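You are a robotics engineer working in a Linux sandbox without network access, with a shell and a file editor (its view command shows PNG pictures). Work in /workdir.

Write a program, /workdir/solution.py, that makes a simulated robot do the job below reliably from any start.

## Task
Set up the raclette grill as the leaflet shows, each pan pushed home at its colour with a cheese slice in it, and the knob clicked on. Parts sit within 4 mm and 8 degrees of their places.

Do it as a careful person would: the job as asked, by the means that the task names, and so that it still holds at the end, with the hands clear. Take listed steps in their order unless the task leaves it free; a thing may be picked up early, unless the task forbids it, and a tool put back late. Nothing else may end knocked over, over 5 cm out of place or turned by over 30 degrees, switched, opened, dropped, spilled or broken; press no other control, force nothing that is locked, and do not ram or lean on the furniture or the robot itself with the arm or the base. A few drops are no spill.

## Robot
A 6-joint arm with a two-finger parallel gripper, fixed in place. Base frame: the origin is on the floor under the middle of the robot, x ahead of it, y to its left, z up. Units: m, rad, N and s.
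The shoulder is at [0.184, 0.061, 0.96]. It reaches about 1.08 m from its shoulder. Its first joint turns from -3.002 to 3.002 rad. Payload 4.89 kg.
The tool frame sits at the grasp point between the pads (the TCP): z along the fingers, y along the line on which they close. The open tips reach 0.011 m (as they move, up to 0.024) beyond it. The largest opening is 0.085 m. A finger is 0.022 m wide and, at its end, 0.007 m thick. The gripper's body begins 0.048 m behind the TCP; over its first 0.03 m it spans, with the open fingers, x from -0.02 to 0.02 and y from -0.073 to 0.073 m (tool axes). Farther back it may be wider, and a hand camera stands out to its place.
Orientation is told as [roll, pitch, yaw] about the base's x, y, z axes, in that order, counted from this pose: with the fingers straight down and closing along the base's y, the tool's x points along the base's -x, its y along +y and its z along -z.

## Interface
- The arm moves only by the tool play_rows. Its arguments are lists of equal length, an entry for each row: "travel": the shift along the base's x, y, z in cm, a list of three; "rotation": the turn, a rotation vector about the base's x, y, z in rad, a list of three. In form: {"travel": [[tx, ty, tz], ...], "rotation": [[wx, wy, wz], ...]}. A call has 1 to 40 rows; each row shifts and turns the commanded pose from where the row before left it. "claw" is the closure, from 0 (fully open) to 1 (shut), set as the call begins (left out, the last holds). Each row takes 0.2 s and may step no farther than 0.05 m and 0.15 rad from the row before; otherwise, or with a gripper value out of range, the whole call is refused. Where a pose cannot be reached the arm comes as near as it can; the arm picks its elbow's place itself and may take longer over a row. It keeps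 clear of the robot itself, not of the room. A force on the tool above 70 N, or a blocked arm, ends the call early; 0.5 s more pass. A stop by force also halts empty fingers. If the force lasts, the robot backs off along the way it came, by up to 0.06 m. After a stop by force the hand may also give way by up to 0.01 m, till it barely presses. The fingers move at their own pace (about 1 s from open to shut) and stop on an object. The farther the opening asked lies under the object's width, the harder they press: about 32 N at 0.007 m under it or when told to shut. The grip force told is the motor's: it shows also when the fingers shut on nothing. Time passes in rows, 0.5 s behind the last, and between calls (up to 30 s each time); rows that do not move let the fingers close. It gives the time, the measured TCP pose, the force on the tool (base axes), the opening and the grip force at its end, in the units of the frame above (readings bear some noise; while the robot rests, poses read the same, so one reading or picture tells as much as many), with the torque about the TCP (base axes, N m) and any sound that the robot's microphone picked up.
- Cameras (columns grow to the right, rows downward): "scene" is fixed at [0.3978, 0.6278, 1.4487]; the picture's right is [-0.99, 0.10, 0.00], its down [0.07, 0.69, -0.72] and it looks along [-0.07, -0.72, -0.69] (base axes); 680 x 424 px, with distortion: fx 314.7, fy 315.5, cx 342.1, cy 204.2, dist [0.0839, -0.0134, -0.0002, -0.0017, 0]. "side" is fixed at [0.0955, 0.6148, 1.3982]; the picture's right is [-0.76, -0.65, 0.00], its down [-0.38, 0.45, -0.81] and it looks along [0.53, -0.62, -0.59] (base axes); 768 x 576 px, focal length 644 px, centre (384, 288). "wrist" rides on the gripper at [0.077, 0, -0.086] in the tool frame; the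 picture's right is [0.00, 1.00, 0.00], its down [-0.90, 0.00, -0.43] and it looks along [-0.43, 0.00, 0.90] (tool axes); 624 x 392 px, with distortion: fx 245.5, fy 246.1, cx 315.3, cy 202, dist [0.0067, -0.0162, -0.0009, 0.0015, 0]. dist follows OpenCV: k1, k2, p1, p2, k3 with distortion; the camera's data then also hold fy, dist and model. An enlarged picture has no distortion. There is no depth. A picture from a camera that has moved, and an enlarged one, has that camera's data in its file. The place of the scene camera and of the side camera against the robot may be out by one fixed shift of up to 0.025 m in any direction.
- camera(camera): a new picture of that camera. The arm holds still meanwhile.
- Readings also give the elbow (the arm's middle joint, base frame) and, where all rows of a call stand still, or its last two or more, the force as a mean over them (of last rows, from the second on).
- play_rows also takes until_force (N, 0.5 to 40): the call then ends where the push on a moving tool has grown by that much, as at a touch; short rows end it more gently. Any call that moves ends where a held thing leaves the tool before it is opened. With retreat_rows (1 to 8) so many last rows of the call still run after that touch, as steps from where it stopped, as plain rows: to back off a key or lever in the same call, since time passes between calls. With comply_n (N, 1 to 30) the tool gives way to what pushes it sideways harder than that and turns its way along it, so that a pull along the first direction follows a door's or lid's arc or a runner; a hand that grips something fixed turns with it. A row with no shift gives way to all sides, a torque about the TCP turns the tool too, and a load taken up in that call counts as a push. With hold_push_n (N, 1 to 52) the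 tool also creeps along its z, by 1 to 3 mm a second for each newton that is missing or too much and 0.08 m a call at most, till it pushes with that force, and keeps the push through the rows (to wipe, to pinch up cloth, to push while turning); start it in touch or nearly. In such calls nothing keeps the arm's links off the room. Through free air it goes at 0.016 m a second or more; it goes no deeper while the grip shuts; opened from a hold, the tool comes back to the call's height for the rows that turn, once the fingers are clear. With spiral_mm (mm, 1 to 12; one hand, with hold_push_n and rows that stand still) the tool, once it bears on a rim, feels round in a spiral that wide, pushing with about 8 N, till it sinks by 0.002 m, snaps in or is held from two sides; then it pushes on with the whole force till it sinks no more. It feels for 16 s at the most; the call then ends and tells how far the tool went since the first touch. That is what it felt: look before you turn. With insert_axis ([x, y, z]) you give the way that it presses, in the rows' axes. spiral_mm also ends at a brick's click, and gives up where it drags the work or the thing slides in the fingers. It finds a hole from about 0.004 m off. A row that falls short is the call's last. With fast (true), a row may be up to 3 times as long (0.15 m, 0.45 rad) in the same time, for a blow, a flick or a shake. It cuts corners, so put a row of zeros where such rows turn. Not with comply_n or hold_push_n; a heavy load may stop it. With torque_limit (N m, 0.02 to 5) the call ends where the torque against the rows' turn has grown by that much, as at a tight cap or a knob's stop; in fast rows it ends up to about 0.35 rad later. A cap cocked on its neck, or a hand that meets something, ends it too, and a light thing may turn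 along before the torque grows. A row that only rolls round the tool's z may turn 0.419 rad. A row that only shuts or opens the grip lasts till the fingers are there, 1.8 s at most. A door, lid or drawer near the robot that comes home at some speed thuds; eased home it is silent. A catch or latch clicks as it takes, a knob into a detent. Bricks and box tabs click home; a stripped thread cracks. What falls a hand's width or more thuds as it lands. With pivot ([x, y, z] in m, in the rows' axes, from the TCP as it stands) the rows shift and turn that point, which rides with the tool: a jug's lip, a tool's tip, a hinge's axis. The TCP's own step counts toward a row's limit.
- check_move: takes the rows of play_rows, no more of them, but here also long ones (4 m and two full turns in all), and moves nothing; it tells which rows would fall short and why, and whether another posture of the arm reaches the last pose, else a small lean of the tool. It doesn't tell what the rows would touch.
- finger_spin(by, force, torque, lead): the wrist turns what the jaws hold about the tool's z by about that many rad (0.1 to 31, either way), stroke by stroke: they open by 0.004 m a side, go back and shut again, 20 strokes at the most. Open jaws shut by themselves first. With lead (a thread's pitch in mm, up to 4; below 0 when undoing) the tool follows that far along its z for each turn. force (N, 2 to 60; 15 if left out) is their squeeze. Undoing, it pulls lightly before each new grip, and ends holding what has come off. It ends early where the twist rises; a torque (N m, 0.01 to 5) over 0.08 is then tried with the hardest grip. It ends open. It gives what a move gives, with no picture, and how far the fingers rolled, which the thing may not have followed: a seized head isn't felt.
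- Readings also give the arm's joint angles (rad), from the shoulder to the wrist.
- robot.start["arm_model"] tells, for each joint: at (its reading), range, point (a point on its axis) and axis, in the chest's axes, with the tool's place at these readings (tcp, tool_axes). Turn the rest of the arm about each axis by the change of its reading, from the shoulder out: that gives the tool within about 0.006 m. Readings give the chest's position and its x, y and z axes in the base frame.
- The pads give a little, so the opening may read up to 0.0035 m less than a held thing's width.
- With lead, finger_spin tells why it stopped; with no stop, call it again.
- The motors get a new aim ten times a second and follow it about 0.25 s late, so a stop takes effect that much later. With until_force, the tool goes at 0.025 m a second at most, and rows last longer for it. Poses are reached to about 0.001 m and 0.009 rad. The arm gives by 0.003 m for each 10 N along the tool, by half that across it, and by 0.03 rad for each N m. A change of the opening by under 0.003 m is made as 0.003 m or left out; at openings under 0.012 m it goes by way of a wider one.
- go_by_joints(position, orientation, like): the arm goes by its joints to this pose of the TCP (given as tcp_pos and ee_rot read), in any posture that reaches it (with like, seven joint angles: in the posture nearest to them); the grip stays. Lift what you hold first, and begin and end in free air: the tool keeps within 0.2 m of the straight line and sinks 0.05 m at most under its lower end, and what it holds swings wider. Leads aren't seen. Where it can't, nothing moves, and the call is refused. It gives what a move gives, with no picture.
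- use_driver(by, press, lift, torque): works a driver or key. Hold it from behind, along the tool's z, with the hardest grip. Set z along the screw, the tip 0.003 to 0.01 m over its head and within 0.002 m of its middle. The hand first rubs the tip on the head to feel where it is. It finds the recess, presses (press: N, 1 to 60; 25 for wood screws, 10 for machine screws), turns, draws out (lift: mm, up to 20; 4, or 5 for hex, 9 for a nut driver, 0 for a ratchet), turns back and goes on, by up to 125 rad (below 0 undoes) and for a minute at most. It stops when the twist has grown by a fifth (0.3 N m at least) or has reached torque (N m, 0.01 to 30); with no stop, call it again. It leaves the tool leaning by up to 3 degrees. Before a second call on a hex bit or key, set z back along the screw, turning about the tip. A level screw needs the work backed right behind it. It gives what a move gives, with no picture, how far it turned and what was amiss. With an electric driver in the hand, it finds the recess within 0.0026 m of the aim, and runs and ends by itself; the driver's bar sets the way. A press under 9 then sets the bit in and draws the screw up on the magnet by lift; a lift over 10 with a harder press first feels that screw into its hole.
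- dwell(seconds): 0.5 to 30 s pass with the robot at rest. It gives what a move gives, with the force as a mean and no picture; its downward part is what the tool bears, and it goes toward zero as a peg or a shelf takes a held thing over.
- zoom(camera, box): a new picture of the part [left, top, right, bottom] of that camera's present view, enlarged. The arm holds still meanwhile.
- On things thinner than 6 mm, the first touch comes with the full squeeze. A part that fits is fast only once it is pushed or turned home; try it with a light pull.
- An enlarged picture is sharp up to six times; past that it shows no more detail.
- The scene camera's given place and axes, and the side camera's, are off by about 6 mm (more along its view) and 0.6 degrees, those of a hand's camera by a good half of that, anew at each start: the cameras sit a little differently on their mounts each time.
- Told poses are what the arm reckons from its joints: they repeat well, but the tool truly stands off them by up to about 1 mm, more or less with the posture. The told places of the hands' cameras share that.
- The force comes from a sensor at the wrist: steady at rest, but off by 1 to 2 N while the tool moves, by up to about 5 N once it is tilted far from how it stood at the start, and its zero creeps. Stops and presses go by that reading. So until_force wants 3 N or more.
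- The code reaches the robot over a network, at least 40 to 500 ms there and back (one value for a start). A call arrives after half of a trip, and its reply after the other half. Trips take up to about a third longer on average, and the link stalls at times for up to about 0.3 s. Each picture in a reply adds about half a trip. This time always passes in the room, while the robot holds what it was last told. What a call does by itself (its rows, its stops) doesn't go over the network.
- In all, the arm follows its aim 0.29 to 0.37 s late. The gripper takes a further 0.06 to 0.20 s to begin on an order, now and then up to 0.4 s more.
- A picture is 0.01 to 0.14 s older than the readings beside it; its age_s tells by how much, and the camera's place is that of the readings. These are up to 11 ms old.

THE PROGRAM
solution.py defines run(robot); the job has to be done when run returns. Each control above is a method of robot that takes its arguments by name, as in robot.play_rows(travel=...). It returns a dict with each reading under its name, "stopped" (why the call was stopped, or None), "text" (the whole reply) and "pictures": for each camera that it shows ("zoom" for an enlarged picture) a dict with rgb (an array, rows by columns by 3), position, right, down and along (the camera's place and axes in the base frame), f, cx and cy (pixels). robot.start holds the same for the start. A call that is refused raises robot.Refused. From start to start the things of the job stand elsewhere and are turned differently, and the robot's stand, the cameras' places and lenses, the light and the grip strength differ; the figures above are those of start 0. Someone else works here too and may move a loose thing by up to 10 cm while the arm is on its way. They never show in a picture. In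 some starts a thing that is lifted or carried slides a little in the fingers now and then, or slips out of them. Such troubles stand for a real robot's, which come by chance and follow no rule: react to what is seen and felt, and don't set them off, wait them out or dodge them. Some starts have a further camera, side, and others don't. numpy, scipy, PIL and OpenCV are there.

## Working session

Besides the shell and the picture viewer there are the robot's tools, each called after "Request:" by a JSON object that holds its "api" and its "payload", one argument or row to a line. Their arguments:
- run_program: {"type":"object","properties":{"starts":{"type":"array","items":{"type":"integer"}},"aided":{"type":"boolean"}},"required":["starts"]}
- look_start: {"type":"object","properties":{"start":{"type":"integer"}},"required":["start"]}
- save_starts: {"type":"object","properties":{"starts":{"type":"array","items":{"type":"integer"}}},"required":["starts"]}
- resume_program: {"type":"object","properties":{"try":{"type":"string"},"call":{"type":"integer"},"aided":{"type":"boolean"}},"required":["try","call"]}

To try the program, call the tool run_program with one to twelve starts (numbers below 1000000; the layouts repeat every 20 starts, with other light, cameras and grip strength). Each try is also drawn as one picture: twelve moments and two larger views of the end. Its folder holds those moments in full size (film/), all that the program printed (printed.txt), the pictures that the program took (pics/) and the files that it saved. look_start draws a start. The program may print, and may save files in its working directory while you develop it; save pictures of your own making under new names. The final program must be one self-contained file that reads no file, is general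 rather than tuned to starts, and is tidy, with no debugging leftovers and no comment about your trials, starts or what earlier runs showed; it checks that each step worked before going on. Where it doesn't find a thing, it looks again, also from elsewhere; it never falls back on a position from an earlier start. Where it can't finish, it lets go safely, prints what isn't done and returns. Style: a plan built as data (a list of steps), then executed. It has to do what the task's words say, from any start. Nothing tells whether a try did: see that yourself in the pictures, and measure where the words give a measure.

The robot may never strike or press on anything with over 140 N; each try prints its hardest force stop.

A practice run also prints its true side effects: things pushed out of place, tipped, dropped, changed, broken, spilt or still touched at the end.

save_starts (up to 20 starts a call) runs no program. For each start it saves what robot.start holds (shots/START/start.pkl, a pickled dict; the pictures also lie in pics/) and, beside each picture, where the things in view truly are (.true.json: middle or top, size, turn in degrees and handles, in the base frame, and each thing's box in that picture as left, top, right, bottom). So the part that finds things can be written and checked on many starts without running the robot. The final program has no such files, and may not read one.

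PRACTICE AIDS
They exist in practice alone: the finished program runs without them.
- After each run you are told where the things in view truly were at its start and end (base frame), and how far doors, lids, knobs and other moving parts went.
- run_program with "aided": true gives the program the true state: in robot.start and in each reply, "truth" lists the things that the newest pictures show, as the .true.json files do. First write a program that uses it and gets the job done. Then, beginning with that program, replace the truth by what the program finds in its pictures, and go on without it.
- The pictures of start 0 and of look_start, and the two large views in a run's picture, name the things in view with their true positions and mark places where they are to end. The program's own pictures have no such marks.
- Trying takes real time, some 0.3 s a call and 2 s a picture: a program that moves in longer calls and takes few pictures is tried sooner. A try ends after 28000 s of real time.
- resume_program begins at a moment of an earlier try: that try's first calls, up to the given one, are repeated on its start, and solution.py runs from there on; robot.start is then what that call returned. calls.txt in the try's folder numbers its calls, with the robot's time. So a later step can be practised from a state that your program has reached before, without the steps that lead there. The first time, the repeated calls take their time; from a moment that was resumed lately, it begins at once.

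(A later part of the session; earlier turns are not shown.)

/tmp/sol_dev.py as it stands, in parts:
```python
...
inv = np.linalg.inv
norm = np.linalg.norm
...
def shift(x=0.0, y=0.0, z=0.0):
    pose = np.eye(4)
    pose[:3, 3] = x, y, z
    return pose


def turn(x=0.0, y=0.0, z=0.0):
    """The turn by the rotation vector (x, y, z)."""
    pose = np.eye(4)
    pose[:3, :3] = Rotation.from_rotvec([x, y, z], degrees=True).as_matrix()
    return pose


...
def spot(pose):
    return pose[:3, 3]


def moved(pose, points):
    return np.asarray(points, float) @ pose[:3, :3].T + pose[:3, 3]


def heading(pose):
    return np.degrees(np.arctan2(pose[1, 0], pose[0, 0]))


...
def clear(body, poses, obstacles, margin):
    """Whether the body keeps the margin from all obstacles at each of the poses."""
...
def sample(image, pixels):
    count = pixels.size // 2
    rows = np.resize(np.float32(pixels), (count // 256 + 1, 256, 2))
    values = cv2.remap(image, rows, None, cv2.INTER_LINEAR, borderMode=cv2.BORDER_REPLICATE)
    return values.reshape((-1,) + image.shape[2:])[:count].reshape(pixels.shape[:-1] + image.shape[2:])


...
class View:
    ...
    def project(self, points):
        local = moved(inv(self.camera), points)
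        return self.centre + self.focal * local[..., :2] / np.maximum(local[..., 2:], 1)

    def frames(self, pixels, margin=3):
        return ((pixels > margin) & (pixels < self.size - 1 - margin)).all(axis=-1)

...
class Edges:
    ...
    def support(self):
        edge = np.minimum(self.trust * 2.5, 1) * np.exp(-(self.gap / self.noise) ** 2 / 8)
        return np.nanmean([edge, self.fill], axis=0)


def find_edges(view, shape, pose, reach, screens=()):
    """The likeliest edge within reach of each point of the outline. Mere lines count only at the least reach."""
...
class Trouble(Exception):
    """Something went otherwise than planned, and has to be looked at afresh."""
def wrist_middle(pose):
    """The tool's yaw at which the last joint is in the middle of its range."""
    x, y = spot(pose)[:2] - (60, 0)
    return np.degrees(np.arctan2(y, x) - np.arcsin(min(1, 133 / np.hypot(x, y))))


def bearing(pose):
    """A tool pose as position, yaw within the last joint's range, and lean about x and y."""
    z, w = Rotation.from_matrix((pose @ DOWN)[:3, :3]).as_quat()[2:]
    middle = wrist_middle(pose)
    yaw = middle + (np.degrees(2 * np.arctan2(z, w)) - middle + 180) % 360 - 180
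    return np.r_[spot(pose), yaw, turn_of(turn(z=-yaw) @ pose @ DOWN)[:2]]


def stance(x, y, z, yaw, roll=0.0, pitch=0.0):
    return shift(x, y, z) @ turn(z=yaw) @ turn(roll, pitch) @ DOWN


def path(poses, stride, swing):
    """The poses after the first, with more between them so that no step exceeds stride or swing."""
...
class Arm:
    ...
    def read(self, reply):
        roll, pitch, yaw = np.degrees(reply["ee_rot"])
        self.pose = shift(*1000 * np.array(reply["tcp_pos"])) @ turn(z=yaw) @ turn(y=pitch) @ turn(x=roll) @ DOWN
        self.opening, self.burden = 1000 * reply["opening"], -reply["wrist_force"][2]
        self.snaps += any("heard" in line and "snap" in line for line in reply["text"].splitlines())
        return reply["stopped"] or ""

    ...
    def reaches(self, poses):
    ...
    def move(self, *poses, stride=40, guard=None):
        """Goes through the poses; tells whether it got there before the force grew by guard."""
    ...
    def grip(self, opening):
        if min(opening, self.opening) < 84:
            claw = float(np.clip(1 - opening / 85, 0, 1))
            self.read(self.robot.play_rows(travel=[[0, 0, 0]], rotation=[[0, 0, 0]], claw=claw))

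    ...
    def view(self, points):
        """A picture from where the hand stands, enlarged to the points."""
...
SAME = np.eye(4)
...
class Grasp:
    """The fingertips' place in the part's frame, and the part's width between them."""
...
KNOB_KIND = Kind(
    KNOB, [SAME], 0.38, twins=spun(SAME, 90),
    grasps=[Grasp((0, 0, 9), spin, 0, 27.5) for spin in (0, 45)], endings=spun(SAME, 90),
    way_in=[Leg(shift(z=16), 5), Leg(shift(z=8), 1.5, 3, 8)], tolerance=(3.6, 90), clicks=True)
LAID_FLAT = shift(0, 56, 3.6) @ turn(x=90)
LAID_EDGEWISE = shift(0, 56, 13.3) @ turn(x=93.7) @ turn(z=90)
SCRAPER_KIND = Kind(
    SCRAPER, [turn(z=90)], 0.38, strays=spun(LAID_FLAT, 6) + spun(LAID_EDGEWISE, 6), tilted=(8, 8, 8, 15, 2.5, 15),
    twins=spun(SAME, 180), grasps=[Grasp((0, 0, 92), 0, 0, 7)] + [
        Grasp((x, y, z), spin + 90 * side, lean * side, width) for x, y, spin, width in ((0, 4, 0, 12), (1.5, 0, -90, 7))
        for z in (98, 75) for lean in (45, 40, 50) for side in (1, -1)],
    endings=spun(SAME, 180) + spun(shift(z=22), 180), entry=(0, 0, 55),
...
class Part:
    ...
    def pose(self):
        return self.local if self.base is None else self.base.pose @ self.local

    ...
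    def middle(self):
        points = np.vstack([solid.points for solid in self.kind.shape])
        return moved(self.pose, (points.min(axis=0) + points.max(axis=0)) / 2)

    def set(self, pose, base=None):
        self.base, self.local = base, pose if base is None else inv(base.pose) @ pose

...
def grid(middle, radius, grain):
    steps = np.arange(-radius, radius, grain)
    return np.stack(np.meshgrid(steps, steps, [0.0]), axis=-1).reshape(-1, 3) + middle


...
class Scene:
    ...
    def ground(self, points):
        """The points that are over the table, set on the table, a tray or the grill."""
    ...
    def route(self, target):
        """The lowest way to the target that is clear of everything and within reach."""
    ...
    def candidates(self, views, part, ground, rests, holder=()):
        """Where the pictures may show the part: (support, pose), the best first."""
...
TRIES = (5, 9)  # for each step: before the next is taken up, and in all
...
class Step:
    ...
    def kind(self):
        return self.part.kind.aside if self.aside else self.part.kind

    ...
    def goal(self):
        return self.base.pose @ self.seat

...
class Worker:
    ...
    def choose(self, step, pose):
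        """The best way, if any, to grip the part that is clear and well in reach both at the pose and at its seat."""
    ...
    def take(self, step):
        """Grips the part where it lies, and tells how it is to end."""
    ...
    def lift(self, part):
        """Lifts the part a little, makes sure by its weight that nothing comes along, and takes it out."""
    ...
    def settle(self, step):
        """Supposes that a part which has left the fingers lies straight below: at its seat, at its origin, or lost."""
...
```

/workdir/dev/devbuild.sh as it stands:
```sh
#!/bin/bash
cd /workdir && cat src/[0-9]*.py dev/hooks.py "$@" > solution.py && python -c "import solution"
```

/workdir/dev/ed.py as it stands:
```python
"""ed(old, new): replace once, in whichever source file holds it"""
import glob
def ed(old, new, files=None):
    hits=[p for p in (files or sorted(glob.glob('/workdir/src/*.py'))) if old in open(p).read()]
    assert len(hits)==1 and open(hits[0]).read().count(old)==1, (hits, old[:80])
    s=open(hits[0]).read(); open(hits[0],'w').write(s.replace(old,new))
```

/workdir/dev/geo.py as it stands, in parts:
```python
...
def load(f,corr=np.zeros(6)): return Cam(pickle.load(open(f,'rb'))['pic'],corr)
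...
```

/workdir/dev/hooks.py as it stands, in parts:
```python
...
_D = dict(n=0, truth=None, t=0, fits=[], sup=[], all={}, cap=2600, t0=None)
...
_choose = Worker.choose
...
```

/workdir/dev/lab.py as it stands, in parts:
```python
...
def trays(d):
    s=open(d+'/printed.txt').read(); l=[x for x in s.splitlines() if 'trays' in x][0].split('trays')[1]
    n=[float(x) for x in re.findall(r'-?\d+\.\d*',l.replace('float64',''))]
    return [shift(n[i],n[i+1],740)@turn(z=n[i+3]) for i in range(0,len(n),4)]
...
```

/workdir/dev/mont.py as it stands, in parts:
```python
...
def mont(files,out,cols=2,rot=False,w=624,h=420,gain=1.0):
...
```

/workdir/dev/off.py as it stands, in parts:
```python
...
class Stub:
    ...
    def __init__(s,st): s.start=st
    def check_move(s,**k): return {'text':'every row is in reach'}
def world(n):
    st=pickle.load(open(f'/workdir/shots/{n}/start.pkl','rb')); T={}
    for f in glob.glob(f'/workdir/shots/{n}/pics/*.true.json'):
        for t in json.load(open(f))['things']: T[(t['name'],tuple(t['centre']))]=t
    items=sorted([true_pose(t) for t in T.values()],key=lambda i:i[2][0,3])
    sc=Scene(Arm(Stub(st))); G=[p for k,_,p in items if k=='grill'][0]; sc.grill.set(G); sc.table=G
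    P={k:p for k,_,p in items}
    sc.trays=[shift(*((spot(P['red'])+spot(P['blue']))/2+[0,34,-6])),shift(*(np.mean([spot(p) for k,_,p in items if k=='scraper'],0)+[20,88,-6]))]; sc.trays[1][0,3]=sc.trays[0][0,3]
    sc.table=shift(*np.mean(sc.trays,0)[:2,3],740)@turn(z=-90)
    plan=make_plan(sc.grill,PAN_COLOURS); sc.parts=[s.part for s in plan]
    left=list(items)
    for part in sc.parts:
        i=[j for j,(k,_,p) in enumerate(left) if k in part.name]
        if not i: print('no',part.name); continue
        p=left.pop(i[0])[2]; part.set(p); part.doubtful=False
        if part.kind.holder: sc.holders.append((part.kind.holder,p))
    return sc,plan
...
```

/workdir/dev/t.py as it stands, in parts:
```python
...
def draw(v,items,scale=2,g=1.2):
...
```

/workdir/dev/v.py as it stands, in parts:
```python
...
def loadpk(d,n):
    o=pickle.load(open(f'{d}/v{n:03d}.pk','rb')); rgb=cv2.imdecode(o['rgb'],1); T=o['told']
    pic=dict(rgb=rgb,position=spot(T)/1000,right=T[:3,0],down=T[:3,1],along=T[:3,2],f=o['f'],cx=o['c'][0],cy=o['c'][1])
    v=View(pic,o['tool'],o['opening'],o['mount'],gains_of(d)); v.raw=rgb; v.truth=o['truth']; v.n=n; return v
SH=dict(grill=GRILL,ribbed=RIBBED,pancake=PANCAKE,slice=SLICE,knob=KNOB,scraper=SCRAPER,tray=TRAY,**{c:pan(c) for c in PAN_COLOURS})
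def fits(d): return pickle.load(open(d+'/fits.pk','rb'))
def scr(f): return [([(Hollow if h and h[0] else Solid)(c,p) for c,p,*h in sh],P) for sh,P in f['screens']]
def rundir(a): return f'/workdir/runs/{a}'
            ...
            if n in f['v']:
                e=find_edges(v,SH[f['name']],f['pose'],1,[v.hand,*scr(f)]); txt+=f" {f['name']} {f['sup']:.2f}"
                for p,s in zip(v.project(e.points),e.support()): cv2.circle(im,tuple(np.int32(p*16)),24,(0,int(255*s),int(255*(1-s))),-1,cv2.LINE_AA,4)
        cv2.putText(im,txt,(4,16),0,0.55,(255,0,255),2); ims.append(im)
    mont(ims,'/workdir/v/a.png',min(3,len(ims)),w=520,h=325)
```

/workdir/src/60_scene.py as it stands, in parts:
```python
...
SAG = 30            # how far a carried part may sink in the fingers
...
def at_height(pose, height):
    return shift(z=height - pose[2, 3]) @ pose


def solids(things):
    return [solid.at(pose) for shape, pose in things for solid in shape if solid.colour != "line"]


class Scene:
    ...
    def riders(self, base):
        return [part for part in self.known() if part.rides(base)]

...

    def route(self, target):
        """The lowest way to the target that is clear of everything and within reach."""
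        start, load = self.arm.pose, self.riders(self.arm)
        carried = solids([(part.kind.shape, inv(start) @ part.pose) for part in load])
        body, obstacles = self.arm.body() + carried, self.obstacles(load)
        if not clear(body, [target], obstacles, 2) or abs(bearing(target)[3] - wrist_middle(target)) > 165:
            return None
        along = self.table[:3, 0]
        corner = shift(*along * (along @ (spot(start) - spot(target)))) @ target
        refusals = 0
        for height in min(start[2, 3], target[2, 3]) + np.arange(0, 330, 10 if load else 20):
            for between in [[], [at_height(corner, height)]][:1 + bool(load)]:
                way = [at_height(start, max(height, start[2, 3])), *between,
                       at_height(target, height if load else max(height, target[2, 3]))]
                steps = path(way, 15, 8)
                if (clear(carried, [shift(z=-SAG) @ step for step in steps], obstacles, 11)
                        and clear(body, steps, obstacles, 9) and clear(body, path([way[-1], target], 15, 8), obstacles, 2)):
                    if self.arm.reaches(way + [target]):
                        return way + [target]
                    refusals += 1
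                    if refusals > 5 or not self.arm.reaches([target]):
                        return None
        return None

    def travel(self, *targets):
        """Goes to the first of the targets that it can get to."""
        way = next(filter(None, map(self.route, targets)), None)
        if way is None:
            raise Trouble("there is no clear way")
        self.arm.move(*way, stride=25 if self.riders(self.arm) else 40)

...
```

```bash
cd /workdir; grep -v '^$' runs/028_start100/printed.txt | sed -n '/DROP green pan/,+12p' | cut -c1-200; echo ...;  grep -v '^$' runs/028_start100/printed.txt | sed -n '/red pan try 1/,+9p' | cut -c1-200 | head -12; grep -v '^$' runs/028_start103/printed.txt | sed -n '/DROP knob/,+18p' | cut -c1-200
```

```text
    DROP green pan 14 / 23 [528.  69. 875.]
To push the green pan home: it slipped out of the fingers.
[533s] lay a slice in the green pan try 2
    fit study grill v[60, 61] sup 0.83 d [ 0.2  0.  -0. ] [ 0.   0.  -0.1] 
    candidates green pan v[62, 63] [(0.22, [555.0, 78.0, 819.0], 0), (0.2, [538.0, 41.0, 819.0], 0), (0.2, [559.0, 83.0, 819.0], 0)] truth []
    candidates green pan v[64, 65] [(0.32, [544.0, 75.0, 819.0], 0), (0.32, [544.0, 75.0, 819.0], 0), (0.31, [544.0, 75.0, 819.0], 0)] truth []
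    candidates green pan v[66, 67] [(0.43, [543.0, 34.0, 740.0], 0), (0.4, [540.0, 42.0, 740.0], 0), (0.4, [540.0, 43.0, 740.0], 0)] truth []
    candidates green pan v[68, 69] [] truth []
    candidates green pan v[70, 71] [] truth []
    candidates green pan v[72, 73] [] truth []
    candidates green pan v[74, 75] [] truth []
    candidates green pan v[76, 77] [] truth []
    candidates green pan v[78, 79] [] truth []
...
[1341s] lay a slice in the red pan try 1
    choose 0 pick [693. 397. 800.  -0.  -0. -30.] put [499. 309. 787.   0.   0.  35.] 16
    fit take slice v[162] sup 0.89 d [0.1 0.1 0. ] [-0. -0.  0.] 
    weight 1.0 op 45.5 g 1.1
    DROP cheese slice 6 / 15 [620. 365. 831.]
    FAIL holds slice v[163] sup 0.11(max 0.14) d [0. 0. 0.] [-0.  0.  0.] 
To lay a slice in the red pan: it slipped out of the fingers.
    FAIL holds slice v[164] sup 0.10(max 0.15) d [0. 0. 0.] [-0.  0. -0.] 
[1378s] lay a slice in the red pan try 2
    FAIL study red v[165, 166] sup 0.35(max 0.48) d [0. 0. 0.] [ 0. -0.  0.] 
    DROP knob 14 / 17 [ 512. -157.  875.]
To click the knob on: it slipped out of the fingers.
[1288s] click the knob on try 2
    fit study grill v[128, 129] sup 0.84 d [-0.   0.2 -0. ] [ 0.  -0.  -0.1] 
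    candidates knob v[130, 131] [(0.44, [545.0, -31.0, 819.0], 0), (0.44, [545.0, -40.0, 819.0], 0), (0.43, [507.0, -149.0, 740.0], 0)] truth []
    FAIL study knob v[132, 133] sup 0.27(max 0.40) d [0. 0. 0.] [-0. -0. -0.] 
    FAIL study knob v[134, 135] sup 0.00(max 0.00) d [0. 0. 0.] [-0. -0. -0.] 
    candidates knob v[136, 137] [(0.42, [508.0, -150.0, 740.0], 0), (0.41, [508.0, -150.0, 740.0], 0), (0.41, [507.0, -150.0, 740.0], 0)] truth []
    FAIL study knob v[138, 139] sup 0.30(max 0.41) d [0. 0. 0.] [0. 0. 0.] 
    fit study knob v[140, 141] sup 0.39->0.65#4 d [ 0.7 12.4 -0. ] [-0.   0.   0.3] 
    choose 0 pick [584. -63. 773.   0.  -0.  -0.] put [ 489. -114.  851.  -90.   -0.    0.] 16
    FAIL take knob v[142] sup 0.00(max 0.09) d [0. 0. 0.] [-0. -0.  0.] 
To click the knob on: the knob is not where it was.
    UNDONE [-51.1  95.1 -78.8] [ 0.  -0.   0.1]
[1384s] click the knob on try 3
    fit study grill v[143, 144] sup 0.83 d [-0.  0. -0.] [0. 0. 0.] 
    FAIL study knob v[145, 146] sup 0.37(max 0.46) d [0. 0. 0.] [-0. -0.  0.] 
    FAIL study knob v[147, 148] sup 0.00(max 0.00) d [0. 0. 0.] [-0. -0.  0.] 
    candidates knob v[149, 150] [(0.5, [506.0, -149.0, 740.0], 0), (0.48, [506.0, -149.0, 740.0], 0), (0.47, [507.0, -148.0, 740.0], 0)] truth []
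```

```bash
cd /workdir/dev; export OMP_NUM_THREADS=1; python - <<'EOF'
from v import *
ims=[]
for r,ns in (('028_start100',(62,63,165,166)),('028_start103',(132,133))):
    d=rundir(r); F=fits(d)
    for n in ns:
        v=loadpk(d,n); im=draw(v,[],1); txt=str(n)
        for f in F:
            if n in f['v']:
                e=find_edges(v,SH[f['name']],f['pose'],1,[v.hand,*scr(f)]); txt+=f" {f['name']} {f['sup']:.2f}"
                for p,s in zip(v.project(e.points),e.support()): cv2.circle(im,tuple(np.int32(p*16)),24,(0,int(255*s),int(255*(1-s))),-1,cv2.LINE_AA,4)
        cv2.putText(im,txt,(4,16),0,0.55,(255,0,255),2); ims.append(im)
mont(ims,'/workdir/v/a.png',3,w=520,h=325)
EOF
```

```text
(no output)
```

View /workdir/v/a.png

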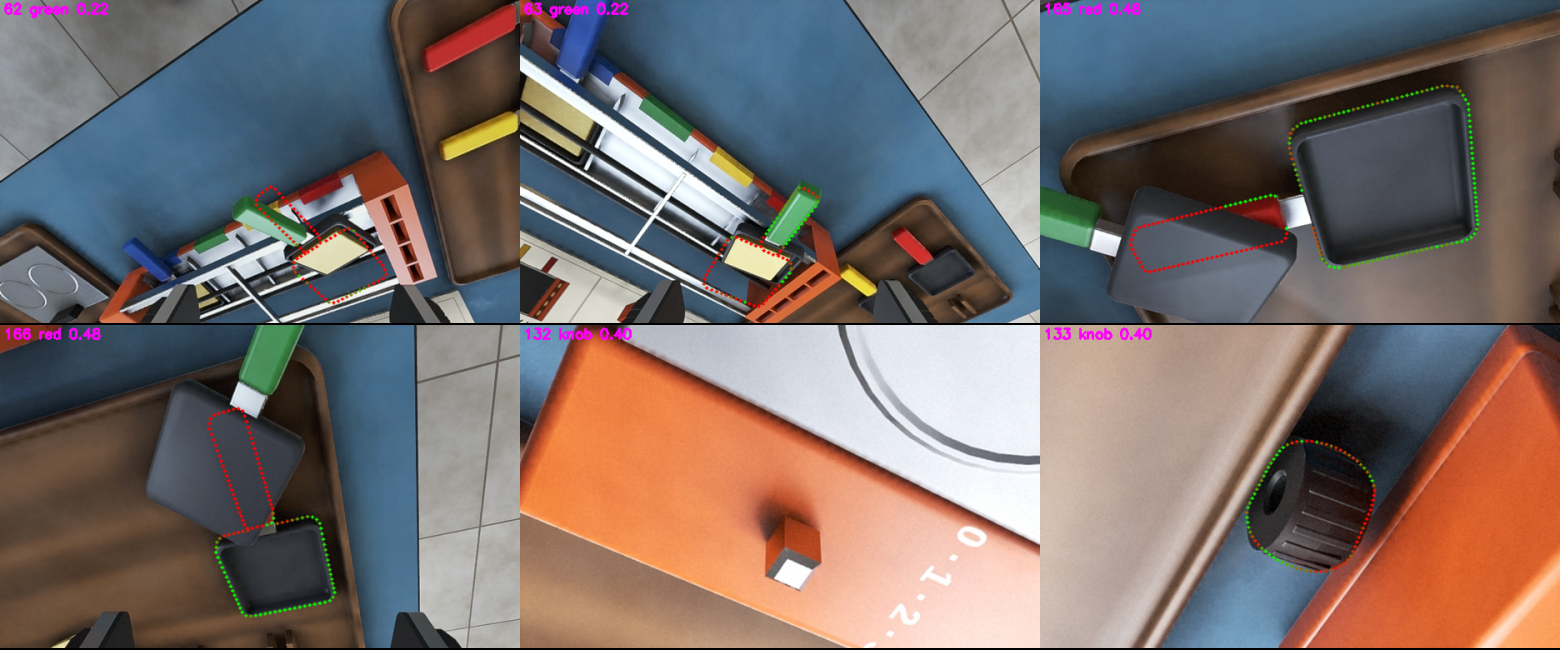

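```bash
cd /workdir; grep -v '^$' runs/028_start105/printed.txt | sed -n '/lay a slice in the blue pan try 2/,+9p' | cut -c1-170; grep -n "check_move" runs/028_start105/calls.txt | sed -n '10,60p' | cut -c1-110 | awk 'NR%4==0'; grep -l "no clear way" runs/02[0-7]*/printed.txt | head -20; cd dev; export OMP_NUM_THREADS=1; cat > rt.py <<'EOF'
from off import *
for n in range(20):
    sc,plan=world(n); w=Worker(sc); out=[]
    for step in plan:
        part=step.part
        if not part.known: continue
        if part.name.endswith('pan'):
            g,tw,e,sp=w.choose(step,part.pose); sc.arm.pose=shift(z=30)@part.pose@g.tool; sc.arm.opening=16; part.set(shift(z=30)@part.pose,sc.arm)
            way=sc.route(step.goal@shift(*part.kind.entry)@g.tool); out.append((len(way),round(way[0][2,3])))
        part.set(step.goal,step.base)
    print(n,round(heading(sc.grill.pose)),out)
EOF
python rt.py
```

```text
[157s] lay a slice in the blue pan try 2
    fit study blue v[18, 19] sup 0.88 d [-0.2  0.1  0. ] [ 0.  -0.   0.2] 
    fit study slice v[20, 21] sup 0.88 d [-0.8  1.9  0. ] [-0.   0.   0.2] 
    choose 0 pick [532. 500. 801.   0.  -0. -30.] put [767. 392. 788. -90.   0.  35.] 16
    fit take slice v[22] sup 0.90 d [ 0.   0.2 -0. ] [-0.  -0.  -0.2] 
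    weight 0.8 op 46.1 g 1.0
    fit holds slice v[23] sup 0.93 d [-0.   0.6  0.2] [-0.  -0.1  0. ] 
    fit carry blue v[24] sup 0.80 d [-0.  -0.1  0. ] [-0.   0.   0.1] 
    fit study blue v[25, 26] sup 0.86 d [-0.1  0.1  0. ] [ 0.  -0.  -0.1] 
    fit study slice v[25, 26] sup 0.79 d [ 0.1 -0.   0. ] [ 0.  -0.   0.9] 
55:55 83.8 s check_move
74:74 129.4 s check_move
78:78 130.4 s check_move
82:82 131.2 s check_move
102:102 164.1 s check_move
115:115 182.8 s check_move
146:146 231.7 s check_move
159:159 251.7 s check_move
189:189 302.2 s check_move
206:206 331.1 s check_move
241:241 389.5 s check_move
273:273 442.7 s check_move
runs/024_start15/printed.txt
runs/025_start65/printed.txt
runs/025_start67/printed.txt
runs/026_start86/printed.txt
runs/027_start95/printed.txt
0 -89 [(3, 895), (4, 885), (4, 835), (4, 825)]
1 -88 [(3, 895), (3, 895), (3, 895), (4, 825)]
2 -89 [(3, 895), (4, 885), (4, 835), (4, 825)]
3 -90 [(4, 835), (4, 835), (4, 835), (4, 825)]
4 -85 [(3, 895), (3, 895), (3, 895), (3, 895)]
5 -90 [(4, 835), (4, 835), (4, 835), (4, 825)]
6 -89 [(3, 895), (4, 885), (4, 835), (4, 825)]
7 -90 [(4, 835), (4, 835), (4, 835), (4, 825)]
8 -84 [(3, 895), (3, 895), (3, 895), (3, 895)]
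9 -90 [(4, 835), (4, 835), (4, 835), (4, 825)]
10 -91 [(4, 835), (4, 835), (4, 835), (4, 825)]
11 -90 [(4, 835), (4, 835), (4, 835), (4, 825)]
12 -90 [(4, 835), (4, 835), (4, 835), (4, 825)]
13 -90 [(4, 835), (4, 835), (4, 835), (4, 825)]
14 -89 [(3, 895), (4, 885), (4, 835), (4, 825)]
15 -90 [(4, 835), (4, 835), (4, 835), (4, 825)]
16 -93 [(4, 835), (4, 835), (4, 835), (4, 825)]
17 -93 [(4, 835), (4, 835), (4, 835), (4, 825)]
18 -90 [(4, 835), (4, 835), (4, 835), (4, 825)]
19 -90 [(4, 835), (4, 835), (4, 835), (4, 825)]
```

```bash
cd /workdir; for r in 024_start15 025_start65 025_start67 026_start86 027_start95; do echo "== $r"; grep -v '^$' runs/$r/printed.txt | grep -B4 -m1 "no clear way" | cut -c1-150; done; sed -n 70,83p runs/028_start105/calls.txt | cut -c1-100; python - <<'EOF'
import pickle
st=pickle.load(open('/workdir/shots/5/start.pkl','rb')); m=st['arm_model']; print(m if not isinstance(m,dict) else {k:v for k,v in m.items()})
EOF
```

```text
== 024_start15
    candidates blue pan v[36, 37] [(0.36, [622.0, 354.0, 746.0], 0), (0.36, [622.0, 354.0, 746.0], 0), (0.36, [623.0, 354.0, 746.0], 0)] truth [([0.64
    fit study blue v[38, 39] sup 0.09->0.60#8 d [-5.  -7.2 13.4] [-1.1 -0.   1.9] err [-31.5 -66.1   0.4] yaw 0.6 tilt 1.1/2
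    fit study slice v[38, 39] sup 0.23->0.56#9 d [0.  4.5 0. ] [-0.  0.  0.] err [ -62.8 -124.9    2. ] yaw 0.6 tilt 1.1/2
    drag []
To lay a slice in the blue pan: there is no clear way.
== 025_start65
[80s] lay a slice in the blue pan try 1
    choose 0 pick [533. 497. 800.  -0.  -0. -30.] put [768. 429. 787.  90.  -0.  35.] 16
    fit take slice v[16] sup 0.75 d [0.2 0.6 0. ] [-0.  0. -0.] 
    weight 0.4 op 45.6 g 1.5
To lay a slice in the blue pan: there is no clear way.
== 025_start67
    fit study slice v[25, 26] sup 0.64->0.65#5 d [-0.7  0.   0. ] [ 0.  -0.   0.1] 
    DONE [0.3 1.1 0.5] [0.  0.2 0. ]
[242s] lay a slice in the blue pan try 2
    drag []
To lay a slice in the blue pan: there is no clear way.
== 026_start86
    fit study scraper v[52, 53] sup 0.74 d [ 0.7 -0.1  0. ] [ 0.  -0.  -0.5] 
    choose 5 pick [ 757. -283.  772. -180.    0.  -40.] put [687. 176. 915. -89.  -0.  50.] 16
    fit take scraper v[54] sup 0.72 d [ 0.3 -0.3 -0. ] [-0.  -0.   0.1] 
    weight 0.2 op 12.1 g 25.6
To stand scraper 2 in its slot: there is no clear way.
== 027_start95
[82s] lay a slice in the blue pan try 1
    choose 0 pick [483. 548. 800.  -0.  -0. -30.] put [718. 480. 788.  89.  -0.  35.] 16
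    fit take slice v[16] sup 0.80 d [-0.3  0.4 -0. ] [-0.   0.   0.1] 
    weight 0.5 op 46.0 g 1.6
To lay a slice in the blue pan: there is no clear way.
70 124.1 s dwell
71 125.7 s play_rows
72 127.2 s dwell
73 129.2 s play_rows
74 129.4 s check_move
75 129.6 s check_move
76 129.8 s check_move
77 130.1 s check_move
78 130.4 s check_move
79 130.6 s check_move
80 130.8 s check_move
81 131.0 s check_move
82 131.2 s check_move
83 131.4 s check_move
{'at': [-0.5702, 0.17191, 0.0, 1.58319, 1.75475, 1.57097, -0.56985], 'range': [[-2.96706, 2.96706], [-1.65806, 1.95477], [0.0, 0.0], [0.03491, 2.86234], [-1.15192, 4.76475], [-2.96706, 2.96706], [-3.05433, 3.05433]], 'point': [[0.06, 0.0, 0.0], [0.1345, 0.1162, 0.0], [0.1345, 0.1162, 0.0], [0.125, -0.0333, 0.4187], [0.4494, -0.2413, 0.347], [0.5179, -0.1344, 0.347], [0.6021, -0.1884, 0.2469]], 'axis': [[0.0, 0.0, 1.0], [0.5397, 0.8418, 0.0], [0.0, 0.0, 0.0], [0.5397, 0.8418, 0.0], [-0.5397, -0.8418, 0.0], [-0.8418, 0.5397, 0.0001], [-0.0002, -0.0001, -1.0]], 'slides': [False, False, False, False, False, False, False], 'tcp': [0.602, -0.1884, 0.1049], 'tool_axes': [[-1.0, 0.0003, 0.0002], [0.0003, 1.0, -0.0001], [-0.0002, -0.0001, -1.0]]}
```

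```bash
cd /workdir/dev; python - <<'EOF'
s=open('off.py').read()
s=s.replace("""    def check_move(s,**k): return {'text':'every row is in reach'}
""","""    def check_move(s,travel,rotation):
        p=s.arm.pose.copy(); ok=True
        for t,r in zip(travel,rotation):
            p[:3,3]+=10*np.array(t); p[:3,:3]=Rotation.from_rotvec(r).as_matrix()@p[:3,:3]; ok&=reachable(p)
        return {'text':'every row is in reach' if ok else 'no'}
def reachable(p):
    z=p[:3,2]; w=spot(p)-242*z-(60,0,960); q=np.arctan2(w[1],w[0])-np.arcsin(min(1,134/np.hypot(*w[:2]))); l=np.array([-np.sin(q),np.cos(q),0])
    u=np.cross(z,l); v=w-100*u/norm(u)-134*l
    return bool(norm(v)<816 and v@(np.cos(q),np.sin(q),0)>120)
""")
s=s.replace("sc=Scene(Arm(Stub(st)));","sc=Scene(Arm(Stub(st))); sc.arm.robot.arm=sc.arm;")
open('off.py','w').write(s)
EOF
cat > rt.py <<'EOF'
# every carry of every layout: grasp index, corners of the route, height
from off import *
for n in range(int(sys.argv[1]),20,2):
    sc,plan=world(n); w=Worker(sc); out=[]
    for step in plan:
        part=step.part
        if not part.known: continue
        sc.arm.pose=stance(*part.middle+(0,0,130),0); c=w.choose(step,part.pose)
        if not c: out.append('NOGRASP')
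        else:
            g,tw,e,sp=c; L=shift(z=part.kind.lift)@part.pose@tw; sc.arm.pose=L@g.tool; sc.arm.opening=g.width; part.set(L,sc.arm)
            way=sc.route(step.goal@shift(*part.kind.entry)@e@g.tool); out.append(f"{part.kind.grasps.index(g)}{'-^'[len(way)>3]}{way[0][2,3]:.0f}" if way else 'NOWAY')
        part.set(step.goal,step.base)
    print(f'{n:2d}',round(heading(sc.grill.pose)),*out)
EOF
export OMP_NUM_THREADS=1; (python rt.py 0 > /tmp/s0.txt 2>&1 &  python rt.py 1 > /tmp/s1.txt 2>&1; wait); sort -n /tmp/s0.txt /tmp/s1.txt
```

```text
 0 -89 0-893 0-895 0-863 0^885 0-863 0^835 0-863 0^825 0-901 0-901 0-899 0-997 0-1047 0-1047 0-1047
 1 -88 0-893 0-895 0-863 0-895 0-863 0-895 0-863 0^825 0-901 0-901 0-899 0-997 0-1047 0-1047 0-1047
 2 -89 0-893 0-895 0-863 0^885 0-863 0^835 0-863 0^825 0-901 0-901 0-899 0-997 0-1047 0-1047 0-1047
 3 -90 0-893 0^835 0-863 0^835 0-863 0^835 0-863 0^825 0-901 0-901 0-899 0-997 0-1047 0-1047 0-1047
 4 -85 0-893 0-895 0-863 0-895 0-863 0-895 0-863 0-895 0-901 0-901 0-899 0-997 0-1047 0-1047 0-1047
 5 -90 NOWAY 0^835 0-863 0^835 0-863 0^835 0-863 0^825 0-901 0-901 0-899 0-997 0-1047 0-1047 0-1047
 6 -89 0-893 0-895 0-863 0^885 0-863 0^835 0-863 0^825 0-901 0-901 0-899 0-997 0-1047 0-1047 0-1047
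 7 -90 0-893 0^835 0-863 0^835 0-863 0^835 0-863 0^825 0-901 0-901 0-899 0-997 0-1047 0-1047 0-1047
 8 -84 0-893 0-895 0-863 0-895 0-863 0-895 0-863 0-895 0-901 0-901 0-899 0-997 0-1047 0-1047 0-1047
 9 -90 0-893 0^835 0-863 0^835 0-863 0^835 0-863 0^825 0-901 0-901 0-899 0-997 0-1047 0-1047 0-1047
10 -91 NOWAY 0^835 0-863 0^835 0-863 0^835 0-863 0^825 0-901 0-901 0-899 0-1007 0-1047 0-1047 0-1047
11 -90 0-893 0^835 0-863 0^835 0-863 0^835 0-863 0^825 0-901 0-901 0-899 0-997 0-1047 0-1047 0-1047
12 -90 0-893 0^835 0-863 0^835 0-863 0^835 0-863 0^825 0-901 0-901 0-899 0-997 0-1047 0-1047 0-1047
13 -90 0-893 0^835 0-863 0^835 0-863 0^835 0-863 0^825 0-901 0-901 0-899 0-997 0-1047 0-1047 0-1047
14 -89 0-893 0-895 0-863 0^885 0-863 0^835 0-863 0^825 0-901 0-901 0-899 0-997 0-1047 0-1047 0-1047
15 -90 0-893 0^835 0-863 0^835 0-863 0^835 0-863 0^825 0-901 0-901 0-899 0-997 0-1047 0-1047 0-1047
16 -93 0-893 0^835 0-863 0^835 0-863 0^835 0-863 0^825 0-901 0-901 0-899 0-1007 0-1047 0-1047 0-1047
17 -93 NOWAY 0^835 0-863 0^835 0-863 0^835 0-863 0^825 0-901 0-901 0-899 0-1007 0-1047 0-1047 0-1047
18 -90 0-893 0^835 0-863 0^835 0-863 0^835 0-863 0^825 0-901 0-901 0-899 0-997 0-1047 0-1047 0-1047
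19 -90 0-893 0^835 0-863 0^835 0-863 0^835 0-863 0^825 0-901 0-901 0-899 0-997 0-1047 0-1047 0-1047
```

```bash
cd /workdir; PYTHONPATH=$PYTHONPATH:/workdir/dev python - <<'EOF'
from ed import ed
s=open('src/60_scene.py').read()
a=s.index("    def route(self, target):"); b=s.index("    def travel(self, *targets):")
s=s[:a]+'''    def clear_ways(self, target):
        """Level ways to above the target that are clear of everything, the lowest first. A load may go round a corner."""
        start, load = self.arm.pose, self.riders(self.arm)
        carried = solids([(part.kind.shape, inv(start) @ part.pose) for part in load])
        body, obstacles = self.arm.body() + carried, self.obstacles(load)
        if not clear(body, [target], obstacles, 2):
            return
        axes = self.grill.pose[:3, :2].T if load else []
        corners = [[shift(*axis * (axis @ (spot(start) - spot(target)))) @ target] for axis in axes]
        heights = min(start[2, 3], target[2, 3]) + np.arange(0, 330, 10 if load else 20)
        for height, between in itertools.product(heights, [[], *corners]):
            way = [at_height(start, max(height, start[2, 3])), *[at_height(corner, height) for corner in between],
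                   at_height(target, height if load else max(height, target[2, 3]))]
            steps = path(way, 15, 8)
            if (clear(carried, [shift(z=-SAG) @ step for step in steps], obstacles, 11)
                    and clear(body, steps, obstacles, 9) and clear(body, path([way[-1], target], 15, 8), obstacles, 2)):
                yield way + [target]

    def route(self, target):
        """The lowest clear way to the target that is within reach, if there is one."""
        if abs(bearing(target)[3] - wrist_middle(target)) < 165:
            for refusals, way in enumerate(itertools.islice(self.clear_ways(target), 16)):
                if self.arm.reaches(way):
                    return way
                if not refusals and not self.arm.reaches([target]):
                    break
        return None

'''+s[b:]
open('src/60_scene.py','w').write(s)
EOF
cd dev; export OMP_NUM_THREADS=1; (python rt.py 0 > /tmp/s0.txt 2>&1 &  python rt.py 1 > /tmp/s1.txt 2>&1; wait); sort -n /tmp/s0.txt /tmp/s1.txt
```

```text
 0 -89 0^863 0^835 0-863 0^835 0-863 0^835 0-863 0^825 0-901 0-901 0-899 0^977 0-1047 0-1047 0-1047
 1 -88 0^863 0^835 0-863 0^835 0-863 0^835 0-863 0^825 0-901 0-901 0-899 0^977 0-1047 0-1047 0-1047
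 2 -89 0^863 0^835 0-863 0^835 0-863 0^835 0-863 0^825 0-901 0-901 0-899 0^977 0-1047 0-1047 0-1047
 3 -90 0^863 0^835 0-863 0^835 0-863 0^835 0-863 0^825 0-901 0-901 0-899 0^977 0-1047 0-1047 0-1047
 4 -85 0^863 0^835 0-863 0^835 0-863 0^835 0-863 0^825 0-901 0-901 0-899 0^977 0-1047 0-1047 0-1047
 5 -90 0^863 0^835 0-863 0^835 0-863 0^835 0-863 0^825 0-901 0-901 0-899 0^977 0-1047 0-1047 0-1047
 6 -89 0^863 0^835 0-863 0^835 0-863 0^835 0-863 0^825 0-901 0-901 0-899 0^977 0-1047 0-1047 0-1047
 7 -90 0^863 0^835 0-863 0^835 0-863 0^835 0-863 0^825 0-901 0-901 0-899 0^977 0-1047 0-1047 0-1047
 8 -84 0^863 0^835 0-863 0^835 0-863 0^835 0-863 0^825 0-901 0-901 0-899 0^977 0-1047 0-1047 0-1047
 9 -90 0^863 0^835 0-863 0^835 0-863 0^835 0-863 0^825 0-901 0-901 0-899 0^977 0-1047 0-1047 0-1047
10 -91 0^863 0^835 0-863 0^835 0-863 0^835 0-863 0^825 0-901 0-901 0-899 0^977 0-1047 0-1047 0-1047
11 -90 0^863 0^835 0-863 0^835 0-863 0^835 0-863 0^825 0-901 0-901 0-899 0^977 0-1047 0-1047 0-1047
12 -90 0^863 0^835 0-863 0^835 0-863 0^835 0-863 0^825 0-901 0-901 0-899 0^977 0-1047 0-1047 0-1047
13 -90 0^863 0^835 0-863 0^835 0-863 0^835 0-863 0^825 0-901 0-901 0-899 0^977 0-1047 0-1047 0-1047
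14 -89 0^863 0^835 0-863 0^835 0-863 0^835 0-863 0^825 0-901 0-901 0-899 0^977 0-1047 0-1047 0-1047
15 -90 0^863 0^835 0-863 0^835 0-863 0^835 0-863 0^825 0-901 0-901 0-899 0^977 0-1047 0-1047 0-1047
16 -93 0^863 0^835 0-863 0^835 0-863 0^835 0-863 0^825 0-901 0-901 0-899 0^977 0-1047 0-1047 0-1047
17 -93 0^863 0^835 0-863 0^835 0-863 0^835 0-863 0^825 0-901 0-901 0-899 0^977 0-1047 0-1047 0-1047
18 -90 0^863 0^835 0-863 0^835 0-863 0^835 0-863 0^825 0-901 0-901 0-899 0^977 0-1047 0-1047 0-1047
19 -90 0^863 0^835 0-863 0^835 0-863 0^835 0-863 0^825 0-901 0-901 0-899 0^977 0-1047 0-1047 0-1047
```

```bash
cd /workdir; grep -v '^$' runs/028_start102/printed.txt | sed -n '/DROP red pan/,+26p' | cut -c1-150;  echo; grep -v '^$' runs/028_start107/printed.txt | sed -n '/DROP yellow pan/,+24p' | cut -c1-150; echo;  grep -v '^$' runs/028_start100/printed.txt | sed -n '/DROP blue pan/,+16p' | cut -c1-150
```

```text
    DROP red pan 9 / 23 [370. 409. 805.]
To push the red pan home: it slipped out of the fingers.
[914s] lay a slice in the red pan try 4
    fit study grill v[79, 80] sup 0.69->0.70#5 d [0.1 0.1 0. ] [-0. -0. -0.] 
    candidates red pan v[81, 82] [(0.64, [367.0, 408.0, 746.0], 0), (0.64, [367.0, 407.0, 746.0], 0), (0.6, [367.0, 407.0, 746.0], 0)] truth []
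    fit study red v[83, 84] sup 0.60->0.78#18 d [-0.5 -0.9  1.9] [-1.8  0.6 -0.2] 
    fit study slice v[83, 84] sup 0.58->0.60#9 d [1.  2.8 0.3] [0.4 0.1 0.7] 
    DONE [ 1.9  1.7 -0. ] [-0.8 -0.9  0.7]
[954s] push the red pan home try 2
    fit study grill v[85, 86] sup 0.69->0.69#2 d [-0.1  0.   0. ] [-0. -0. -0.] 
    choose 1 pick [327. 370. 779.  43.  -1.   2.] put [388. 247. 790.   1.   0.  -0.] 16
    fit take red v[87] sup 0.75 d [0.4 0.1 0. ] [ 0. -0.  0.] 
    weight 0.5 op 15.9 g 36.7
    fit carry grill v[88] sup 0.80 d [ 0. -0.  0.] [-0.  0. -0.] 
    move 1/4N free short [-0.1  0.6  0. ] F [0.2, 0.3, -2.1] op 15.9 g 36.5
    fit study grill v[89, 90] sup 0.80 d [ 0.2 -0.2  0. ] [ 0. -0.  0.] 
    fit study red v[89, 90] sup 0.59->0.60#6 d [ 0.3 -0.2  0.1] [ 0.1 -0.3  0.1] 
    fit study slice v[89, 90] sup 0.58->0.70#4 d [2.7 1.  0. ] [ 0.  -0.   0.4] 
    DONE [0.2 0.3 0.1] [0.3 0.1 0.1]
[1032s] lay a slice in the red pan try 5
    drag [-5.  1. -0.] []
To lay a slice in the red pan: there is no clear way.
    UNDONE [ 1.   4.4 -0. ] [-0.8 -0.9  1.1]
[1040s] push the red pan home try 3
    fit study grill v[91, 92] sup 0.70->0.71#5 d [-0.3  0.1 -0. ] [-0.  -0.   0.1] 
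    fit study red v[91, 92] sup 0.69->0.69#2 d [0.5 0.3 0. ] [ 0.  -0.   0.1] 
    DONE [-0.1  0.9  0.1] [0.3 0.1 0.2]

    DROP yellow pan 11 / 26 [464. 436. 815.]
To push the yellow pan home: it slipped out of the fingers.
[683s] lay a slice in the yellow pan try 4
    fit study grill v[65, 66] sup 0.84 d [-0.   0.4  0. ] [-0. -0. -0.] 
    candidates yellow pan v[67, 68] [(0.48, [464.0, 430.0, 746.0], 0), (0.48, [465.0, 430.0, 746.0], 0), (0.47, [464.0, 430.0, 746.0], 0)] truth []
    fit study yellow v[69, 70] sup 0.32->0.70#13 d [ 0.2 -3.1 10.3] [1.4 8.3 1.5] 
    fit study slice v[69, 70] sup 0.61->0.70#8 d [ 1.9 -2.  -0.5] [ 1.   0.1 -0.4] 
    DONE [3.2 0.5 0. ] [-0.3  0.2 -0.3]
[721s] push the yellow pan home try 2
    fit study grill v[71, 72] sup 0.85 d [ 0.1 -0.3  0. ] [-0. -0.  0.] 
    choose 1 pick [426. 391. 791.  40.   6.   6.] put [463. 224. 790.  -0.   0.  -0.] 16
    fit take yellow v[73] sup 0.80 d [-0.2 -0.4  0. ] [ 0. -0. -0.] 
    weight 1.4 op 16.0 g 43.0
    fit carry grill v[74] sup 0.80 d [-0. -0.  0.] [ 0. -0. -0.] 
    move 1/4N free short [-0.2  0.2 -0.1] F [-0.4, 0.2, 0.4] op 16.0 g 43.2
    fit study grill v[75, 76] sup 0.81 d [ 0.1 -0.   0. ] [ 0.  0. -0.] 
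    fit study yellow v[75, 76] sup 0.66->0.67#4 d [ 0.8 -0.5  0. ] [ 0.  -0.  -0.1] 
    fit study slice v[75, 76] sup 0.64->0.69#10 d [-0.5 -0.4  0.6] [-0.  -0.3  0.4] 
    DONE [0.5 0.8 0. ] [ 0.   0.  -0.1]
[794s] lay a slice in the yellow pan try 5
    drag [ 0.  4. -0.] []
To lay a slice in the yellow pan: there is no clear way.
    UNDONE [ 3.6 -0.   0.6] [-0.   0.2  0.1]
[803s] push the yellow pan home try 3
    fit study grill v[77, 78] sup 0.86 d [-0.2 -0.2 -0. ] [-0.  -0.   0.1] 

    DROP blue pan 20 / 27 [507. -49. 874.]
To push the blue pan home: it slipped out of the fingers.
[203s] lay a slice in the blue pan try 2
    fit study grill v[24, 25] sup 0.86 d [ 0.  -0.1 -0. ] [ 0.  0. -0.] 
    candidates blue pan v[26, 27] [(0.49, [403.0, -98.0, 740.0], 0), (0.49, [403.0, -99.0, 740.0], 0), (0.49, [403.0, -98.0, 740.0], 0)] truth []
    FAIL study blue v[28, 29] sup 0.39(max 0.40) d [0. 0. 0.] [-0.  0. -0.] 
    FAIL study blue v[30, 31] sup 0.39(max 0.40) d [0. 0. 0.] [ 0. -0. -0.] 
    candidates blue pan v[32, 33] [(0.49, [475.0, -53.0, 739.0], 0), (0.49, [476.0, -53.0, 739.0], 0), (0.45, [481.0, -50.0, 740.0], 0)] truth []
    FAIL study blue v[34, 35] sup 0.38(max 0.40) d [0. 0. 0.] [-0.  0. -0.] 
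    FAIL study blue v[36, 37] sup 0.39(max 0.40) d [0. 0. 0.] [ 0. -0. -0.] 
    candidates blue pan v[38, 39] [(0.51, [469.0, -57.0, 740.0], 0), (0.5, [469.0, -57.0, 740.0], 0), (0.42, [479.0, -51.0, 740.0], 0)] truth []
    fit study blue v[40, 41] sup 0.56->0.86#1 d [-4.  -2.3  0.5] [ 0.  -0.   0.3] 
    fit study slice v[40, 41] sup 0.51->0.90#1 d [-2.8 -0.1 -0. ] [-0.   0.   0.1] 
    drag [ 3. -0. -0.] []
To lay a slice in the blue pan: there is no clear way.
    UNDONE [-1.5 -2.3  0. ] [-0.  -0.  -0.1]
[330s] lay a slice in the blue pan try 3
```

```bash
cd /workdir; PYTHONPATH=$PYTHONPATH:/workdir/dev python - <<'EOF'
from ed import ed
ed("strict = self.tries < 3 and self.base.base is None","strict = self.tries < TRIES[0] and self.base.base is None")
ed("itertools.product(along, across, range(0, 360, 90))]","itertools.product(along, across, range(0, 360, 45))]")
ed("grasps=[Grasp((0, 0, 9), spin, 0, 27.5) for spin in (0, 45)], endings","grasps=[Grasp((0, 0, 9), spin, lean, 27.5) for lean in (0, 20) for spin in (0, 45)], endings")
ed('''            pixels = view.project(likely + moved(rest, solid.middle))
            likely = likely[view.frames(pixels) & (sample(maps[solid.colour], pixels) > 0.2)]
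''','''            pixels = view.project(likely + moved(rest, solid.middle))
            filled = (sample(maps[solid.colour], pixels) > 0.2) | isinstance(solid, Hollow)  # a vessel may hold anything
            likely = likely[view.frames(pixels) & filled]
''')
EOF
cd dev; export OMP_NUM_THREADS=1; cat > /tmp/o5.py <<'EOF'
from v import *
from off import world
import time
for r,n,name,ns,mid in (('028_start107',7,'red',(97,98),(417,293)),('028_start100',0,'blue',(26,27),(507,-49)),('028_start107',7,'yellow',(67,68),(464,436)),('028_start102',2,'red',(81,82),(370,409))):
    d=rundir(r); views=[loadpk(d,k) for k in ns]; sc,plan=world(n)
    part=[p for p in sc.parts if p.name==name+' pan'][0]
    for p in sc.parts: p.set(None)
    t=time.process_time(); c=sc.candidates(views,part,sc.ground(grid((*mid,740),150,3)),part.kind.rests)
    print(r,name,round(time.process_time()-t,1),[(round(s,2),spot(p).round().tolist(),round(heading(p))) for s,p in c[:4]])
EOF
PYTHONPATH=$PYTHONPATH:/workdir/dev python /tmp/o5.py | sed 's/np.float64//g'
```

```text
028_start107 red 1.4 [((0.8), [413.0, 291.0, 740.0], -89), ((0.79), [413.0, 291.0, 740.0], -89), ((0.46), [340.0, 290.0, 740.0], 91), ((0.46), [342.0, 290.0, 740.0], 91)]
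028_start100 blue 1.6 [((0.84), [465.0, -60.0, 740.0], -58), ((0.84), [465.0, -60.0, 740.0], -58), ((0.83), [465.0, -60.0, 740.0], -58), ((0.56), [514.0, -71.0, 740.0], 33)]
028_start107 yellow 2.9 [((0.46), [464.0, 430.0, 746.0], -52), ((0.46), [464.0, 430.0, 746.0], -52), ((0.41), [430.0, 454.0, 746.0], 0), ((0.37), [468.0, 425.0, 746.0], -48)]
028_start102 red 0.8 [((0.64), [367.0, 408.0, 746.0], -47), ((0.63), [367.0, 408.0, 746.0], -47), ((0.62), [367.0, 408.0, 746.0], -47)]
```

```bash
cd /workdir; cat > dev/x10.py <<'EOF'

# experiment: high pan grasps, leaning knob grasp, scrapers laid edgewise or into gaps; no slices for two pans, no plates
_D['cap'] = 4000
_mp = make_plan
def make_plan(*a):
    plan = _mp(*a)
    for s, k in ((plan[1], 10), (plan[3], 16), (plan[5], 13), (plan[7], 18)): s.part.kind.grasps = s.part.kind.grasps[k:] + s.part.kind.grasps[:k]
    KNOB_KIND.grasps = KNOB_KIND.grasps[2:]
    return plan
class _Fake(Step):
    kind = replace(SCRAPER_KIND, grasps=SCRAPER_KIND.grasps[1:], endings=[SAME], entry=(0, 0, 0))
    under_way = False
_X = dict(rng=None, n=0)
_advance = Worker.advance
def _adv(self, step):
    part, sc, arm = step.part, self.scene, self.arm
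    if _X['rng'] is None: _X['rng'] = np.random.default_rng(int(arm.lens['rgb'].sum()))
    r = _X['rng']
    if part.name == 'scraper' and part.laid_out:
        _X['n'] += 1; n = _X['n']; G = inv(sc.grill.pose)
        for i in range(60):
            if n <= 2: P = G @ sc.trays[1] @ shift(r.uniform(-60, 60), r.uniform(20, 70), 7) @ turn(z=r.uniform(0, 360)) @ LAID_EDGEWISE
            elif n == 3: P = shift(r.uniform(184, 192), r.choice([-75, 75]), 3+i) @ turn(z=r.choice([0, 180])) @ LAID_FLAT
            else: P = shift(r.uniform(-100, 100), r.uniform(68, 74), 3+i) @ turn(z=r.choice([90, 270])) @ LAID_FLAT
            fake = _Fake('x', part, sc.grill, P)
            if _choose(self, fake, part.pose): break
        else: return _advance(self, step)
        self.take(fake); self.lift(part); put = fake.goal @ inv(part.local)
        sc.travel(shift(z=30) @ put); arm.move(put, stride=3, guard=4); print('    DROP scraper', n, i, spot(P).round(), part.middle.round())
        arm.grip(arm.opening+8); arm.move(shift(z=35) @ arm.pose, stride=10); self.settle(step); step.tries -= 1
        raise Trouble('it slipped')
    return _advance(self, step)
Worker.advance = _adv
EOF
dev/devbuild.sh dev/x10.py
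```

```text
(no output)
```

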